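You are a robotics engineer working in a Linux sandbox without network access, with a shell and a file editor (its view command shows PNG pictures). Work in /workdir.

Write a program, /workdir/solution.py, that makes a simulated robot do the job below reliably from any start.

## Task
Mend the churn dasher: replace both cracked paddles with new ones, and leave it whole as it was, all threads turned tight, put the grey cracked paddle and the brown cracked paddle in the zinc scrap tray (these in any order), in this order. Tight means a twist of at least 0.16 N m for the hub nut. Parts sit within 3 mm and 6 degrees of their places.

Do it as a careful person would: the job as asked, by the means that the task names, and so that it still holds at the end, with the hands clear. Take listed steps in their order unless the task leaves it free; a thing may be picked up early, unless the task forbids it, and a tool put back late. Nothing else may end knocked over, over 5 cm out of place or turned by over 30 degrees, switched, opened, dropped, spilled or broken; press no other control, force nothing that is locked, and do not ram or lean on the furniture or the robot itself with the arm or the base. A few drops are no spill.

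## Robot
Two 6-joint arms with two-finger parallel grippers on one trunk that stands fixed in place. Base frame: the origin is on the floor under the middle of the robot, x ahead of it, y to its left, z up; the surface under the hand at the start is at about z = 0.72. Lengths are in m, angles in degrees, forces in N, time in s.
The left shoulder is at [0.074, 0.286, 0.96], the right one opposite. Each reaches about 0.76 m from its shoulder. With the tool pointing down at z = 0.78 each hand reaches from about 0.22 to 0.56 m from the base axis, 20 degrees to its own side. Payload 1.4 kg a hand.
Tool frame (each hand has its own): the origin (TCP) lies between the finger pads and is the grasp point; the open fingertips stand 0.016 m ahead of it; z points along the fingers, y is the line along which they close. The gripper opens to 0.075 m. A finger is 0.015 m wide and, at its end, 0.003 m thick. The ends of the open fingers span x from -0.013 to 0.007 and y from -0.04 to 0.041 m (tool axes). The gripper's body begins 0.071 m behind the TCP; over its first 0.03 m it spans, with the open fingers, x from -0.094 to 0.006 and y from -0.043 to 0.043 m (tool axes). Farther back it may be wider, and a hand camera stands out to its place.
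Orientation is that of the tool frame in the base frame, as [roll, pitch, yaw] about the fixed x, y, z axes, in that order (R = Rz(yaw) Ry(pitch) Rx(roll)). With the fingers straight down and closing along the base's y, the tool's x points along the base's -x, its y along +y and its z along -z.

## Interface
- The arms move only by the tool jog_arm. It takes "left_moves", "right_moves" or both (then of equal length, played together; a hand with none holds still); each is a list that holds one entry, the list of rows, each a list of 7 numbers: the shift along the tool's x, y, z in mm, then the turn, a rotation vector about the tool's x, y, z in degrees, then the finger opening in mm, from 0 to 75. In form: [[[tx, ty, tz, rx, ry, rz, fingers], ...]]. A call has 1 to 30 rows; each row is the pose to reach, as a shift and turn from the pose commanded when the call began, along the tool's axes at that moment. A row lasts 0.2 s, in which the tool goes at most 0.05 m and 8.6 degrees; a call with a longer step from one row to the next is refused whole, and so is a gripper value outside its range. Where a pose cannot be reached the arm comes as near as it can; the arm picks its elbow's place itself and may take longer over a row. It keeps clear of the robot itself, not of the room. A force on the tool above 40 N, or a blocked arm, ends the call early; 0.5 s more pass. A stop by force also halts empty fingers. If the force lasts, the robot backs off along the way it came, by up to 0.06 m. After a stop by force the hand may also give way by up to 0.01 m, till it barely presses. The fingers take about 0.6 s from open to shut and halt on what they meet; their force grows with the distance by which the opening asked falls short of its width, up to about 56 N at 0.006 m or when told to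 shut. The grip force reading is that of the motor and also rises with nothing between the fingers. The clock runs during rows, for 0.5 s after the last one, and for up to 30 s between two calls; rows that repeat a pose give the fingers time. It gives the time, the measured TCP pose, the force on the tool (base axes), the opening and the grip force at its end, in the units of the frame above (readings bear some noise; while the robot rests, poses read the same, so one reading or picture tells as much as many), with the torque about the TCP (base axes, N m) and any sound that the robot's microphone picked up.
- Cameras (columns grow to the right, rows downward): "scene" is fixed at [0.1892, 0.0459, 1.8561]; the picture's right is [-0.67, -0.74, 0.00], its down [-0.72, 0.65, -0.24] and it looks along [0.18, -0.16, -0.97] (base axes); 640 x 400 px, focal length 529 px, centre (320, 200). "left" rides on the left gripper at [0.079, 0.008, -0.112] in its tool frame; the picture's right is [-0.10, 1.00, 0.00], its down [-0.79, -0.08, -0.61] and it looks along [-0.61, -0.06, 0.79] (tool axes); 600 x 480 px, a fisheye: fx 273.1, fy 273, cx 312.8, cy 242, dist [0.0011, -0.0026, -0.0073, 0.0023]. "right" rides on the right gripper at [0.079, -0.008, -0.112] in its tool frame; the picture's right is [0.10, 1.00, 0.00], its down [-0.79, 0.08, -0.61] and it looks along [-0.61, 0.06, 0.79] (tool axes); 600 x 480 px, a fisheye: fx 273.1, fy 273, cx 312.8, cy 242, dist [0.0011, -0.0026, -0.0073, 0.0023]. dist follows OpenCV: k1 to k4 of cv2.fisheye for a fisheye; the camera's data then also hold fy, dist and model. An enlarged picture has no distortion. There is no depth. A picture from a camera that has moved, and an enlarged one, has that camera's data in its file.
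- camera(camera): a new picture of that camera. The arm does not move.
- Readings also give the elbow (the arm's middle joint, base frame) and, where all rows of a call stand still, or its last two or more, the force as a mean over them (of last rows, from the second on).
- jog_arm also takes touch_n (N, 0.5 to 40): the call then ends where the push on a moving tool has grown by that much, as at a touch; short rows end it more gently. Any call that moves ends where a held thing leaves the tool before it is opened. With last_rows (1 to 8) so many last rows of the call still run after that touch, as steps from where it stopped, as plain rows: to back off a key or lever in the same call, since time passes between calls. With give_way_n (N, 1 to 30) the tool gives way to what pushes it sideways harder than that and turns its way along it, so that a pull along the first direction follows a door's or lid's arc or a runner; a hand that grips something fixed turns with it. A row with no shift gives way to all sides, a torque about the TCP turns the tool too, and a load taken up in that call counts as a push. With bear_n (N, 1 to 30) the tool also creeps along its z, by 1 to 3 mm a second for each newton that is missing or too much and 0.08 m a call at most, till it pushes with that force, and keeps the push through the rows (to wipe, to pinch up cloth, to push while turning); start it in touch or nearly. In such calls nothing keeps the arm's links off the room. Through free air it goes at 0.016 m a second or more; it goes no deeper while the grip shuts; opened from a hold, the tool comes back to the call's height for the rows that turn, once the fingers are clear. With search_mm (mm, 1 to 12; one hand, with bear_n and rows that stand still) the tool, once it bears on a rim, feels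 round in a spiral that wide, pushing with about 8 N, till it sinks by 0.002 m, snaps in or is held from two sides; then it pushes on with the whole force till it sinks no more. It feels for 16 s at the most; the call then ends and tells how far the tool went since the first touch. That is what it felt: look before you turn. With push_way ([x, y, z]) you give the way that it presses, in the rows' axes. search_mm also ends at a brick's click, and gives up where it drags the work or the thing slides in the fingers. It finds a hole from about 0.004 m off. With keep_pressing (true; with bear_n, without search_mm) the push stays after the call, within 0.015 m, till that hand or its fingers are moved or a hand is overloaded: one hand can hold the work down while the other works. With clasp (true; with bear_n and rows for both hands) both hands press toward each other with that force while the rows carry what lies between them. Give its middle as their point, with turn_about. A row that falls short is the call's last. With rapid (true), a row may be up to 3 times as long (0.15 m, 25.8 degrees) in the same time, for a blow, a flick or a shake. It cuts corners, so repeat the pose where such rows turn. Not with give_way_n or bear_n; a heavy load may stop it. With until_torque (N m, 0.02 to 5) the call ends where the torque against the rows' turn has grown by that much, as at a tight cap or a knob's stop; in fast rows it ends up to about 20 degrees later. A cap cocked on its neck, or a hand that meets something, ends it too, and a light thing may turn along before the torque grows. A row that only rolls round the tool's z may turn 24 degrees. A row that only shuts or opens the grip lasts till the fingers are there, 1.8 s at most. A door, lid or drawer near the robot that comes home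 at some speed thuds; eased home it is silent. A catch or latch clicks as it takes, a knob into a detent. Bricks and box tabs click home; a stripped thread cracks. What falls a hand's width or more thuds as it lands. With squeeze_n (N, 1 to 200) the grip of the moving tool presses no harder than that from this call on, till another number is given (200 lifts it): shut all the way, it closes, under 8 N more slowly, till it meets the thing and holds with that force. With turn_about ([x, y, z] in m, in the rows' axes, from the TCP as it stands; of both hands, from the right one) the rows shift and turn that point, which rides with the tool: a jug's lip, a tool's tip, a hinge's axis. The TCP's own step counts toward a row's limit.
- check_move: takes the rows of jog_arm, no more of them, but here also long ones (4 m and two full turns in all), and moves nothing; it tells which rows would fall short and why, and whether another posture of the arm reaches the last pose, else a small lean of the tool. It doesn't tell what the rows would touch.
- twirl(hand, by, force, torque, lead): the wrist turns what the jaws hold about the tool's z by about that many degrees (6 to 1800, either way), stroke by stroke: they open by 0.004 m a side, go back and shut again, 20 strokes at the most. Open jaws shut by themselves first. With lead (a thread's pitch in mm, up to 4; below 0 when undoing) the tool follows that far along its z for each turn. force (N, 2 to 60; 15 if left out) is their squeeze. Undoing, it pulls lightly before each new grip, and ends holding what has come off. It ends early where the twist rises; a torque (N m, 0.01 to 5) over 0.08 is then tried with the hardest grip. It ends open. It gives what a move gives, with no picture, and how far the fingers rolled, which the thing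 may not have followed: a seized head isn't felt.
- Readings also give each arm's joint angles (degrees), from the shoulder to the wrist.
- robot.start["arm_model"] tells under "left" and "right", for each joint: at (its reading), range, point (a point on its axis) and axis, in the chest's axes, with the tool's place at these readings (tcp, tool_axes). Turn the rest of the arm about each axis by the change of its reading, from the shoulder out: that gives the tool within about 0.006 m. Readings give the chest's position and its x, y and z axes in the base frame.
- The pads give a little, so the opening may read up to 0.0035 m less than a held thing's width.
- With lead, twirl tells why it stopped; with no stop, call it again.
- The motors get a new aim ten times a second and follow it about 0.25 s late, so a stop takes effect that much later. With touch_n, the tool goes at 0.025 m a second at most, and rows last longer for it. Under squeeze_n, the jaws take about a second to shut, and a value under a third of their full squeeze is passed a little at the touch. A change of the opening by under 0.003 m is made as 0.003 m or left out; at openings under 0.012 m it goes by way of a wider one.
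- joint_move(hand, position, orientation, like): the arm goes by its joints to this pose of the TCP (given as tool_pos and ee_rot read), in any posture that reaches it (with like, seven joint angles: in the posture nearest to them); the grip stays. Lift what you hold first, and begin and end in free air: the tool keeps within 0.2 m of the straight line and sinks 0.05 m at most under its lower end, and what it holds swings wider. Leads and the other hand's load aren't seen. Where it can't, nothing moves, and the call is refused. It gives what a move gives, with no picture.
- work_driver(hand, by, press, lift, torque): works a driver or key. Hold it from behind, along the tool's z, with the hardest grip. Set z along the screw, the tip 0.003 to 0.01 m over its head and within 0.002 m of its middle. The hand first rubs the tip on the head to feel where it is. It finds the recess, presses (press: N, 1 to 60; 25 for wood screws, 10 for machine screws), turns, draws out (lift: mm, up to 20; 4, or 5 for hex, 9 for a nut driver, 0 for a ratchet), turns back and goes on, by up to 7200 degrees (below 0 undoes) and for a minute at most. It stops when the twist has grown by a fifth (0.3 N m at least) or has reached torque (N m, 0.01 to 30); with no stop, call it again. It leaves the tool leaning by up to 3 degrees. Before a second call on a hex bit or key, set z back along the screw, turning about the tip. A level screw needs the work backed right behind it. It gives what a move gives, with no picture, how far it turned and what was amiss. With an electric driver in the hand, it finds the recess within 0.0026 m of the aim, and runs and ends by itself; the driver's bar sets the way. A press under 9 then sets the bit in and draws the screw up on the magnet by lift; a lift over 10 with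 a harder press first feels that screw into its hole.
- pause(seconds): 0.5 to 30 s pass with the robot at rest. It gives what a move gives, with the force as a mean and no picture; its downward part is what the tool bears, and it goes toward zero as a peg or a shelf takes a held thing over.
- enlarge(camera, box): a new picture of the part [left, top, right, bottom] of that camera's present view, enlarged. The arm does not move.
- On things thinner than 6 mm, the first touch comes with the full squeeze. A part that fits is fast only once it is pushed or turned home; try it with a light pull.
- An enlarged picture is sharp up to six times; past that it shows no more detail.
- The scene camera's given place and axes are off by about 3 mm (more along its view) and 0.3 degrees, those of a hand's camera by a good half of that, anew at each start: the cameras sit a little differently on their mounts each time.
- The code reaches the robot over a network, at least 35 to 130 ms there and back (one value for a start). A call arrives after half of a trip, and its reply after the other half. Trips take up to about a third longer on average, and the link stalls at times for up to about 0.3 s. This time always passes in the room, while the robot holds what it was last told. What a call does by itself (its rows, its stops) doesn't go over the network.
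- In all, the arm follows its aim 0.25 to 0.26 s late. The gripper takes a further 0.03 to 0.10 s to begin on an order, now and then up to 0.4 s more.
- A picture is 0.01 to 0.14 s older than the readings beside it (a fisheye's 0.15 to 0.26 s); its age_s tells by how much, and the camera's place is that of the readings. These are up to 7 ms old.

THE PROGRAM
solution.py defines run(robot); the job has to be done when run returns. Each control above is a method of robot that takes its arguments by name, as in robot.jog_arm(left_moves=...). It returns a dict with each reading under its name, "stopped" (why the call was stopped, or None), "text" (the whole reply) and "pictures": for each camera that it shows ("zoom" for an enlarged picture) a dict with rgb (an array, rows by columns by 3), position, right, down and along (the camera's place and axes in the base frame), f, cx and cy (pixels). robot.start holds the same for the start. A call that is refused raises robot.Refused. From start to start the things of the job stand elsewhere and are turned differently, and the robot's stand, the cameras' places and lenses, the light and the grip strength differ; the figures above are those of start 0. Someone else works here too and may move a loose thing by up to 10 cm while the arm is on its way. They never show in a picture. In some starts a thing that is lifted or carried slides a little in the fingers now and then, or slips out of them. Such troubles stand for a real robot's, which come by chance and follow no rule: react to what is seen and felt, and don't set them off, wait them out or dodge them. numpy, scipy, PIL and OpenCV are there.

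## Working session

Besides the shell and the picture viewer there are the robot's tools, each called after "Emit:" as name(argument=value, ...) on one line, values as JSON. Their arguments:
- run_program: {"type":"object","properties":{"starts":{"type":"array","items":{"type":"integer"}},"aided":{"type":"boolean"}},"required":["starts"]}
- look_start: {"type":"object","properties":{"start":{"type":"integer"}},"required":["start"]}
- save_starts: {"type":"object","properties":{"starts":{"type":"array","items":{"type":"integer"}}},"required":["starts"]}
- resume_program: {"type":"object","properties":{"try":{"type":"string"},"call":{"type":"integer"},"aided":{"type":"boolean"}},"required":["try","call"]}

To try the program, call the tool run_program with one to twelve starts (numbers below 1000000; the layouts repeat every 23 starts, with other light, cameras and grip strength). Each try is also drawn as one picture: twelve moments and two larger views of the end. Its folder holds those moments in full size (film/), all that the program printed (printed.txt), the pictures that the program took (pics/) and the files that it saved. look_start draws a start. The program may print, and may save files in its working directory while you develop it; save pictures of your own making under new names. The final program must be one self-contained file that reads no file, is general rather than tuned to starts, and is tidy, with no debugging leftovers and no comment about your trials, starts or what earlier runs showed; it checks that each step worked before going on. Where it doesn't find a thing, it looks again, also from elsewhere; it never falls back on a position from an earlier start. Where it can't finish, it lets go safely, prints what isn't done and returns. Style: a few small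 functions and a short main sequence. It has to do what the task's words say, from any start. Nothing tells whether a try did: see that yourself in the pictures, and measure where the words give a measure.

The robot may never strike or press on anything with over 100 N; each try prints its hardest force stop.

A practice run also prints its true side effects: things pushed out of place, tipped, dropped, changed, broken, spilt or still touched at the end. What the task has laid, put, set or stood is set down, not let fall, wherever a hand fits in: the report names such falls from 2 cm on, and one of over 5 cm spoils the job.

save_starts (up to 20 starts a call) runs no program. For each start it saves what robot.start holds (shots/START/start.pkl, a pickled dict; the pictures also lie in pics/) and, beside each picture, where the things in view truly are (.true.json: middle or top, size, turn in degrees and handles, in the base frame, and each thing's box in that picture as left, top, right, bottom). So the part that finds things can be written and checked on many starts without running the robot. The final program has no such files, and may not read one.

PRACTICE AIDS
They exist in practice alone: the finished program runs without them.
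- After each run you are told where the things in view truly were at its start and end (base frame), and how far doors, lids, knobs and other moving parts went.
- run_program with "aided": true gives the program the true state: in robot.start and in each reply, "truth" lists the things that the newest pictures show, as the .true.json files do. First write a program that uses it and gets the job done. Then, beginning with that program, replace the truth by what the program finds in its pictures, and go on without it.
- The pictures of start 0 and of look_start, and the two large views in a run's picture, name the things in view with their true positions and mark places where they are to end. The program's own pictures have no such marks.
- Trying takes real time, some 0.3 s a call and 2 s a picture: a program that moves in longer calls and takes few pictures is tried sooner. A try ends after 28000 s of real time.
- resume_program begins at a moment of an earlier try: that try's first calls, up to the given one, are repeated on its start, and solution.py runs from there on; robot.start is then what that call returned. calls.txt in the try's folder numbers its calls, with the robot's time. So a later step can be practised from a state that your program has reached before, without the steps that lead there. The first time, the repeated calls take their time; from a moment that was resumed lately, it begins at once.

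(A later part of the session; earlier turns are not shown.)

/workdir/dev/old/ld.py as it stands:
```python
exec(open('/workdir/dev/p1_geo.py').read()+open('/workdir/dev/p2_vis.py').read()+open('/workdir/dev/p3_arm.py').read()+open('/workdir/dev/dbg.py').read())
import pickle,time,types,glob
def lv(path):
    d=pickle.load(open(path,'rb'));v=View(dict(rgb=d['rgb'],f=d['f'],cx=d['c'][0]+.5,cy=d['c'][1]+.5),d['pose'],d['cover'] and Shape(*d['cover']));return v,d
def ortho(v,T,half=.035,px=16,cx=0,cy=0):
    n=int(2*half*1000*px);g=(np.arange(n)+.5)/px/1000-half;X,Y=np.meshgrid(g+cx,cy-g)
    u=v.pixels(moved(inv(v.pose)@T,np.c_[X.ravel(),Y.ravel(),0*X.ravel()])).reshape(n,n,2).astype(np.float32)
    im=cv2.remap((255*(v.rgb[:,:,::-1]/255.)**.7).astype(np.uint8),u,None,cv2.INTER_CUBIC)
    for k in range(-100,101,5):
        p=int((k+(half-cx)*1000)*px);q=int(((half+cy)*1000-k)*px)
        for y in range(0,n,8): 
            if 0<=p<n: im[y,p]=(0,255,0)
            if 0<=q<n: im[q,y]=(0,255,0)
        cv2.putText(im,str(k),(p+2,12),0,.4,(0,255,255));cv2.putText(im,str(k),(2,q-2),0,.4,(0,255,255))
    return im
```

```bash
cd /workdir; cat dev/rp.py; cat dev/mock.py; cat dev/ld.py; cat dev/mont.py
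```

```text
# offline replay of a recorded try: python3 rp.py RUN [-dev] ; writes RUN/log.txt, RUN/ov/*.jpg
import sys,os,pickle,glob,time,copy
D=glob.glob('/workdir/runs/'+sys.argv[1]+'*')[0]
src=''.join(open('/workdir/dev/%s.py'%f).read() for f in('p1_geo','p2_vis','p3_arm','p4_job','p5_do')) if '-dev' in sys.argv else open(D+'/solution.py').read()
src=src.split('\nimport pickle as _pk')[0]
exec(compile(src,'sol','exec'))
np.set_printoptions(precision=2,suppress=True,linewidth=200)
LOG=pickle.load(open(D+'/rec.pkl','rb'));OUT=open(D+'/log.txt','w');os.makedirs(D+'/ov',exist_ok=True)
def L(*a): print(*a,file=OUT,flush=True)
def fmt(T):
    e=Rotation.from_matrix(T[:3,:3]).as_euler('xyz',degrees=True); return '[%.1f %.1f %.1f|%.1f %.1f %.1f]'%(*T[:3,3]*1e3,*e)
def fv(T):
    v=to_vector(T); return '(%.1f %.1f %.1f|%.1f %.1f %.1f)'%(*v[:3]*1e3,*np.degrees(v[3:]))
def wd(A,B):
    return '(%.1f %.1f %.1f|%.1f %.1f %.1f)'%(*(B[:3,3]-A[:3,3])*1e3,*np.degrees(Rotation.from_matrix(B[:3,:3]@A[:3,:3].T).as_rotvec()))
PICS=dict(zip([i for i,l in enumerate(LOG) if l[0]=='enlarge' and not isinstance(l[2],str)],sorted(glob.glob(D+'/pics/*_zoom.png'))))
class End(Exception): pass
class Robot:
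    class Refused(Exception): pass
    def __init__(s): s.i=0;s.start=s.load(0);s.truth=s.start.get('truth',[]);s.pic=None
    def load(s,i):
        r=copy.copy(LOG[i][2])
        if isinstance(r,str): raise s.Refused(r)
        if r.get('pictures'): r['pictures']={n:dict(p,rgb=cv2.imread(PICS[i] if i else D+'/pics/000_%s.png'%n)[:,:,::-1].copy()) for n,p in r['pictures'].items()}
        return r
    def __getattr__(s,name):
        def call(**k):
            if s.i+1>=len(LOG) or LOG[s.i+1][0]!=name: raise End('end at %d of %d (%s)'%(s.i,len(LOG),name))
            s.i+=1;r=s.load(s.i);s.truth=r.get('truth',s.truth)
            if r.get('pictures'): s.pic=r['pictures'].get('zoom')
            return r
        return call
R=Robot()
def tru(thing,pose=None):
    P=thing.pose if pose is None else pose;c=(P@shift(z=.012 if thing.kind is NUT else .075 if thing.kind is HUB else .015 if thing.kind is TRAY else .0165 if thing.kind is REST else 0))[:3,3]
    key={id(NUT):'hub nut',id(HUB):'dasher hub',id(TRAY):'tray',id(REST):'rest',id(PADDLE):'paddle'}[id(thing.kind)]
    t=[t for t in R.truth if key in t['name'] and 'centre' in t and (key=='rest' or 'rest' not in t['name'])]
    if not t: return ''
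    t=min(t,key=lambda t:norm(t['centre']-c));yaw=np.degrees(np.arctan2(P[1,0],P[0,0]))
    return 'TRUE-EST %s yaw %s/%.0f tilt %s/%.0f'%(((t['centre']-c)*1e3).round(0),t.get('yaw'),yaw,t.get('tilt'),np.degrees(np.arccos(P[2,2].clip(-1,1))))
def draw(view,items,z=1.3):
    im=cv2.resize((255*(view.rgb[:,:,::-1]/255.)**.6).astype(np.uint8),None,fx=z,fy=z,interpolation=cv2.INTER_CUBIC)
    for (s,T),col in zip(items,[(0,255,0),(0,255,255),(255,0,255),(255,255,0)]*5):
        for a in view.project(view.marks(s,T),T)[1]: cv2.circle(im,tuple(np.round(((a+.5)*z-.5)*8).astype(int)),7,col,-1,cv2.LINE_AA,3)
    return im
FITS=[];_fit=View.fit
def fit(self,shape,pose,prior,*a):
    f=_fit(self,shape,pose,prior,*a);FITS.append((R.i,self,self.pose.copy(),shape,pose,prior,f));return f
View.fit=fit
def flush(tag,thing=None):
    out=''
    for i in sorted({f[0] for f in FITS}):
        fs=[f for f in FITS if f[0]==i];_,v,vp,shape,start,prior,f=max(fs,key=lambda f:f[6].score);keepp=v.pose;v.pose=vp
        im=draw(v,[(shape,f.pose)]);cv2.putText(im,'%d %s %.2f'%(i,tag,f.score),(5,22),0,.7,(0,255,255),2);cv2.imwrite(D+'/ov/%03d_%s.jpg'%(i,tag.replace(' ','_')),im)
        pickle.dump(dict(pic=PICS[i],f=v.focal,c=v.centre,pose=vp,cover=v.cover and tuple(v.cover),shape=tuple(shape),start=fs[0][4],prior=prior,fit=f.pose,score=f.score,truth=R.truth,kind=thing and thing.name),open(D+'/ov/%03d_%s.pkl'%(i,tag.replace(' ','_')),'wb'))
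        v.pose=keepp;out+=' #%d %s n%d d%s'%(i,np.array(sorted({round(x[6].score,2) for x in fs})[::-1][:3]),len(v.marks(shape,f.pose)),wd(fs[0][4],f.pose))
    FITS.clear();return out
def wrap(name):
    g=getattr(Bench,name)
    def w(self,*a,**k):
        thing=[x for x in a if isinstance(x,Thing)][0];r='raised';t0=time.time()
        try: r=g(self,*a,**k);return r
        finally:
            dt=time.time()-t0
            L(' ',name.upper(),thing.name,flush(name+' '+thing.name,thing),'=> %.1f'%(r*1e3) if isinstance(r,float) else 'NONE' if name=='look' and r is None else 'raised' if r=='raised' else '',tru(thing) if thing.place is not None else '','cpu %.1f'%dt,
              'off %s mount %s'%(a[0].offsets.round(1),fv(inv(a[0].given_mount)@a[0].mount)) if name=='look' and (thing.kind is HUB or thing.kind is REST) else fmt(thing.pose) if name=='find' and thing.place is not None else '')
    setattr(Bench,name,w)
for n in('look','gauge','inspect','find'): wrap(n)
JOG=[];_play=Arm.play
def play(self,aims,opening=None,**o):
    c0,r0=self.command,self.read();who=[];f=sys._getframe(1)
    while f.f_code.co_name not in('persist','run','<module>'): who.append(f.f_code.co_name);f=f.f_back
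    try: return _play(self,aims,opening,**o)
    finally:
        s=self.state;JOG.append(dict(i=R.i,side=self.side,cmd=self.inverse(np.r_[c0[None],aims]),q0=self.inverse(r0),q1=self.inverse(self.read()),F=self.reading('force'),M=self.reading('ft_torque'),who=who,stop=s['stopped'],holds=self.holds,opt=o))
        held=[t for t in B.things if t.base is self]
        L(R.i,'%.1f'%s['time_s'],self.side[0],'<'.join(w for w in who if w not in('w','play','push','follow','sweep','swing','advance'))[:34],len(aims),fmt(self.pose),'lag',wd(aims[-1],self.read()),'F',self.reading('force').round(0),'Mz %.2f'%self.reading('ft_torque')[2],'op %.1f'%(1e3*self.reading('opening')),s['stopped'] or '',s.get('sound') or '',tru(held[0]) if held else tru(B.nut) if 'stroke' in who or 'tighten' in who else '')
Arm.play=play
_bi=Bench.__init__
def bi(s,r):
    global B;_bi(s,r);B=s
Bench.__init__=bi
def tinit(s,*a): Exception.__init__(s,*a);L('!!!',*a)
Trouble.__init__=tinit
_persist=persist
def persist(bench,step,*a):
    L('=====',step.__name__,*a,'at call',R.i);return _persist(bench,step,*a)
if __name__=='__main__':
    try: run(R)
    except End as e: L(e)
    pickle.dump(JOG,open(D+'/jog.pkl','wb'))
# kinematic dry run: truth in place of vision, to test planning on all layouts
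for _f in ('p1_geo','p2_vis','p3_arm','p4_job','p5_do'):
    exec(compile(open('/workdir/dev/%s.py'%_f).read().replace('points[..., 0] - 0.13','points[..., 0] - (0.13 if __import__("sys")._getframe(1).f_code.co_name!="jog_arm" else -1)'),_f+'.py','exec'))
import pickle,json,glob,sys,time,types
np.set_printoptions(precision=3,suppress=True,linewidth=170)
def fmt(T):
    e=Rotation.from_matrix(T[:3,:3]).as_euler('xyz',degrees=True); return '[%.0f %.0f %.0f|%.0f %.0f %.0f]'%(*T[:3,3]*1e3,*e)
V='-v' in sys.argv
class Robot:
    class Refused(Exception): pass
    def __init__(s,st):
        s.start=pickle.load(open(f'/workdir/shots/{st}/start.pkl','rb'));s.s={k:v for k,v in s.start.items() if k!='pictures'};s.t=0;s.calls=0;s.pics=0;s.minclear=1;s.minmargin=99;s.turns=THREAD;s.h=0
        T=[t for f in glob.glob(f'/workdir/shots/{st}/pics/*.true.json') for t in json.load(open(f))['things']];s.truth={}
        for t in T:
            n={'hub nut':'dasher'}.get(t['name'],t['name'])
            if n in('dasher','scrap tray','paddle rest'): s.truth[n]=shift(*t.get('centre',t.get('top'))[:2],TABLE)@turn('z',t['yaw']+(90 if n=='paddle rest' else 0))
        if 'paddle rest' not in s.truth:
            P={tuple(t['centre']):t['yaw'] for t in T if t['name']=='paddle' and t['centre'][1]>0};s.truth['paddle rest']=shift(*np.mean(list(P),0)[:2],TABLE)@turn('z',list(P.values())[0])
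    def set(s,h,T):
        s.s[h+'_tool_pos']=T[:3,3].tolist();s.s[h+'_ee_rot']=Rotation.from_matrix(T[:3,:3]).as_euler('xyz',degrees=True).tolist()
    def joint_move(s,hand,position,orientation):
        s.s[hand+'_tool_pos']=position;s.s[hand+'_ee_rot']=orientation;s.t+=3;return dict(s.s,stopped=None)
    def jog_arm(s,rapid=False,until_torque=None,**k):
        h='left' if 'left_moves' in k else 'right';rows=k[h+'_moves'][0];a=[a for a in B.arms if a.side==h][0];assert 0<len(rows)<=30
        C=a.command;P=np.array([C]+[C@to_pose(np.array(r[:6])*np.repeat([1e-3,np.pi/180],3)) for r in rows]);d,g=apart(P[:-1],P[1:]);f=3 if rapid else 1
        assert d.max()<=.05*f and g.max()<=8.6*f,(d,g)
        J=a.inverse(P);Ef=shift(*a.shoulder)@turn('z',J[:,0])@shift(.02)@turn('y',J[:,1])@shift(z=UPPER_ARM)@turn('y',J[:,2])
        s.link=min(getattr(s,'link',1),B.clearance(Ef,np.array([(0,0,z,.04) for z in (.1,.15,.2,.2522)]),B.others(a)).min())
        s.minmargin=min(s.minmargin,a.margin(P).min())
        if rapid and rows[-1][6] not in(27,) and sys._getframe(3).f_code.co_name=='sweep':
            c=B.clearance(P,B.balls(a,rows[-1][6] or 1000*s.s[h+'_opening']),B.others(a)).min()
            if c<s.minclear: s.minclear=c;s.where=sys._getframe(6).f_code.co_name
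        op=rows[-1][6];stop=None;E=P[-1];s.s[h+'_ft_torque']=[0,0,.5 if op==0 and s.h==0 else .1]
        if op==27:
            op=30.5;dy=(a.inverse(P[-1])-a.inverse(P[0]))[5]
            s.h-=dy/360*NUT_PITCH
            if s.h<THREAD: E=shift(z=P[0][2,3]-E[2,3])@E
            if s.h<0: s.h=0;stop='torque'
            s.h=min(s.h,THREAD)
        elif op==0:
            fr=sys._getframe(1);op=1000*s.s[h+'_opening']
            while fr and 'grasp' not in fr.f_locals: fr=fr.f_back
            if fr and not a.holds: op=1000*fr.f_locals['grasp'].width
            if fr and fr.f_code.co_name=='tighten': s.s[h+'_ft_torque']=[0,0,.5]
        s.s[h+'_opening']=op/1000;s.set(h,E);s.t+=.2*len(rows)+.62;s.calls+=1
        return dict(s.s,stopped=stop)
def find(self,thing):
    if thing.name in R.truth: thing.attach(None,R.truth[thing.name])
    else: raise Exception('lost '+thing.name)
def look(self,arm,thing,*a):
    R.pics+=1;thing.anchor=1;return True
def inspect(*a): R.pics+=1
Bench.find,Bench.look,Bench.inspect=find,look,inspect
def gauge(bench,arm,part,seat):
    R.pics+=1;h=R.h if part.kind is NUT else 0;part.base,part.place=bench.hub,shift(z=h)@seat;return h
Bench.gauge=gauge
def pick_out_cracked(bench):
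    study(bench,bench.hub,(-55,0,55));bench.cracked=sorted(sorted(bench.fitted,key=lambda p:p.pose[0,3])[:2],key=lambda p:p.pose[1,3]);bench.slots=np.array([p.place for p in bench.cracked])
    for p in bench.cracked: p.name='cracked'
    return True
STEPS[0]=('find',pick_out_cracked)
_init=Bench.__init__
def init(s,r):
    global B;_init(s,r);B=s
Bench.__init__=init
_adv,_choose,_T=advance,choose,Trouble.__init__
def choose(bench,part,leg,base):
    g=_choose(bench,part,leg,base);v=ease(bench,leg.arm,part,leg.grasp._replace(pose=inv(part.place)),g[None],rise(bench,part,base))[0]
    R.legs+='%s%s%d%s '%(part.name[:2],leg.arm.side[0].upper(),min(9,v*10),'^' if base is bench.tray and g[2,3]>.735 else '')
    if V: print('   ',part.name,leg.arm.side,'w',leg.grasp.width,'lean %.0f'%np.degrees(np.arcsin((g@inv(part.place))[2,0])),fmt(g),leg.last,'ease %.2f'%v,leg.arm.inverse(g@inv(part.place)).round(0))
    return g
def tinit(s,*a): _T(s,*a);R.legs+='!(%s) '%a
Trouble.__init__=tinit
_print=print
def print(*a,**k):
    if not str(a[0]).startswith('The dasher'): _print(*a,**k)
if __name__=='__main__':
  for st in [int(a) for a in sys.argv[1:] if a.isdigit()] or range(23):
    R=Robot(st);R.legs='';t0=time.time()
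    try: run(R);ok=''
    except Trouble as e: ok='FAIL'
    print(st,ok,'t %.0f calls %d pics %d cpu %.1f clear %.0f(%s) link %.0f margin %.0f'%(R.t,R.calls,R.pics,time.time()-t0,R.minclear*1e3,R.where,R.link*1e3,R.minmargin),R.legs[:260],flush=True)
for _f in ('p1_geo','p2_vis','p3_arm','p4_job','dbg'):
    exec(compile(open('/workdir/dev/%s.py'%_f).read(),_f+'.py','exec'))
import pickle,time,types,glob
def lv(path):
    d=pickle.load(open(path,'rb'));v=View(dict(rgb=d['rgb'],f=d['f'],cx=d['c'][0]+.5,cy=d['c'][1]+.5),d['pose'],d['cover'] and Shape(*d['cover']));return v,d
def ortho(v,T,half=.035,px=16,cx=0,cy=0):
    n=int(2*half*1000*px);g=(np.arange(n)+.5)/px/1000-half;X,Y=np.meshgrid(g+cx,cy-g)
    u=v.pixels(moved(inv(v.pose)@T,np.c_[X.ravel(),Y.ravel(),0*X.ravel()])).reshape(n,n,2).astype(np.float32)
    im=cv2.remap((255*(v.rgb[:,:,::-1]/255.)**.7).astype(np.uint8),u,None,cv2.INTER_CUBIC)
    for k in range(-100,101,5):
        p=int((k+(half-cx)*1000)*px);q=int(((half+cy)*1000-k)*px)
        for y in range(0,n,8): 
            if 0<=p<n: im[y,p]=(0,255,0)
            if 0<=q<n: im[q,y]=(0,255,0)
        cv2.putText(im,str(k),(p+2,12),0,.4,(0,255,255));cv2.putText(im,str(k),(2,q-2),0,.4,(0,255,255))
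    return im
import sys,cv2,numpy as np
out=sys.argv[1]; cols=int(sys.argv[2]); fs=sys.argv[3:]
raw=[cv2.imread(f) for f in fs]; H=max(i.shape[0] for i in raw); W=max(i.shape[1] for i in raw)
ims=[]
for f,im in zip(fs,raw):
    c=np.zeros((H,W,3),np.uint8); c[:im.shape[0],:im.shape[1]]=im
    cv2.putText(c,'/'.join(f.split('/')[-3:]).replace('/pics',''),(3,14),0,0.5,(0,255,255),1); ims.append(c)
while len(ims)%cols: ims.append(np.zeros_like(ims[0]))
M=np.vstack([np.hstack(ims[i:i+cols]) for i in range(0,len(ims),cols)])
if M.shape[1]>1920: M=cv2.resize(M,None,fx=1920/M.shape[1],fy=1920/M.shape[1],interpolation=cv2.INTER_AREA)
cv2.imwrite(out,M)
```

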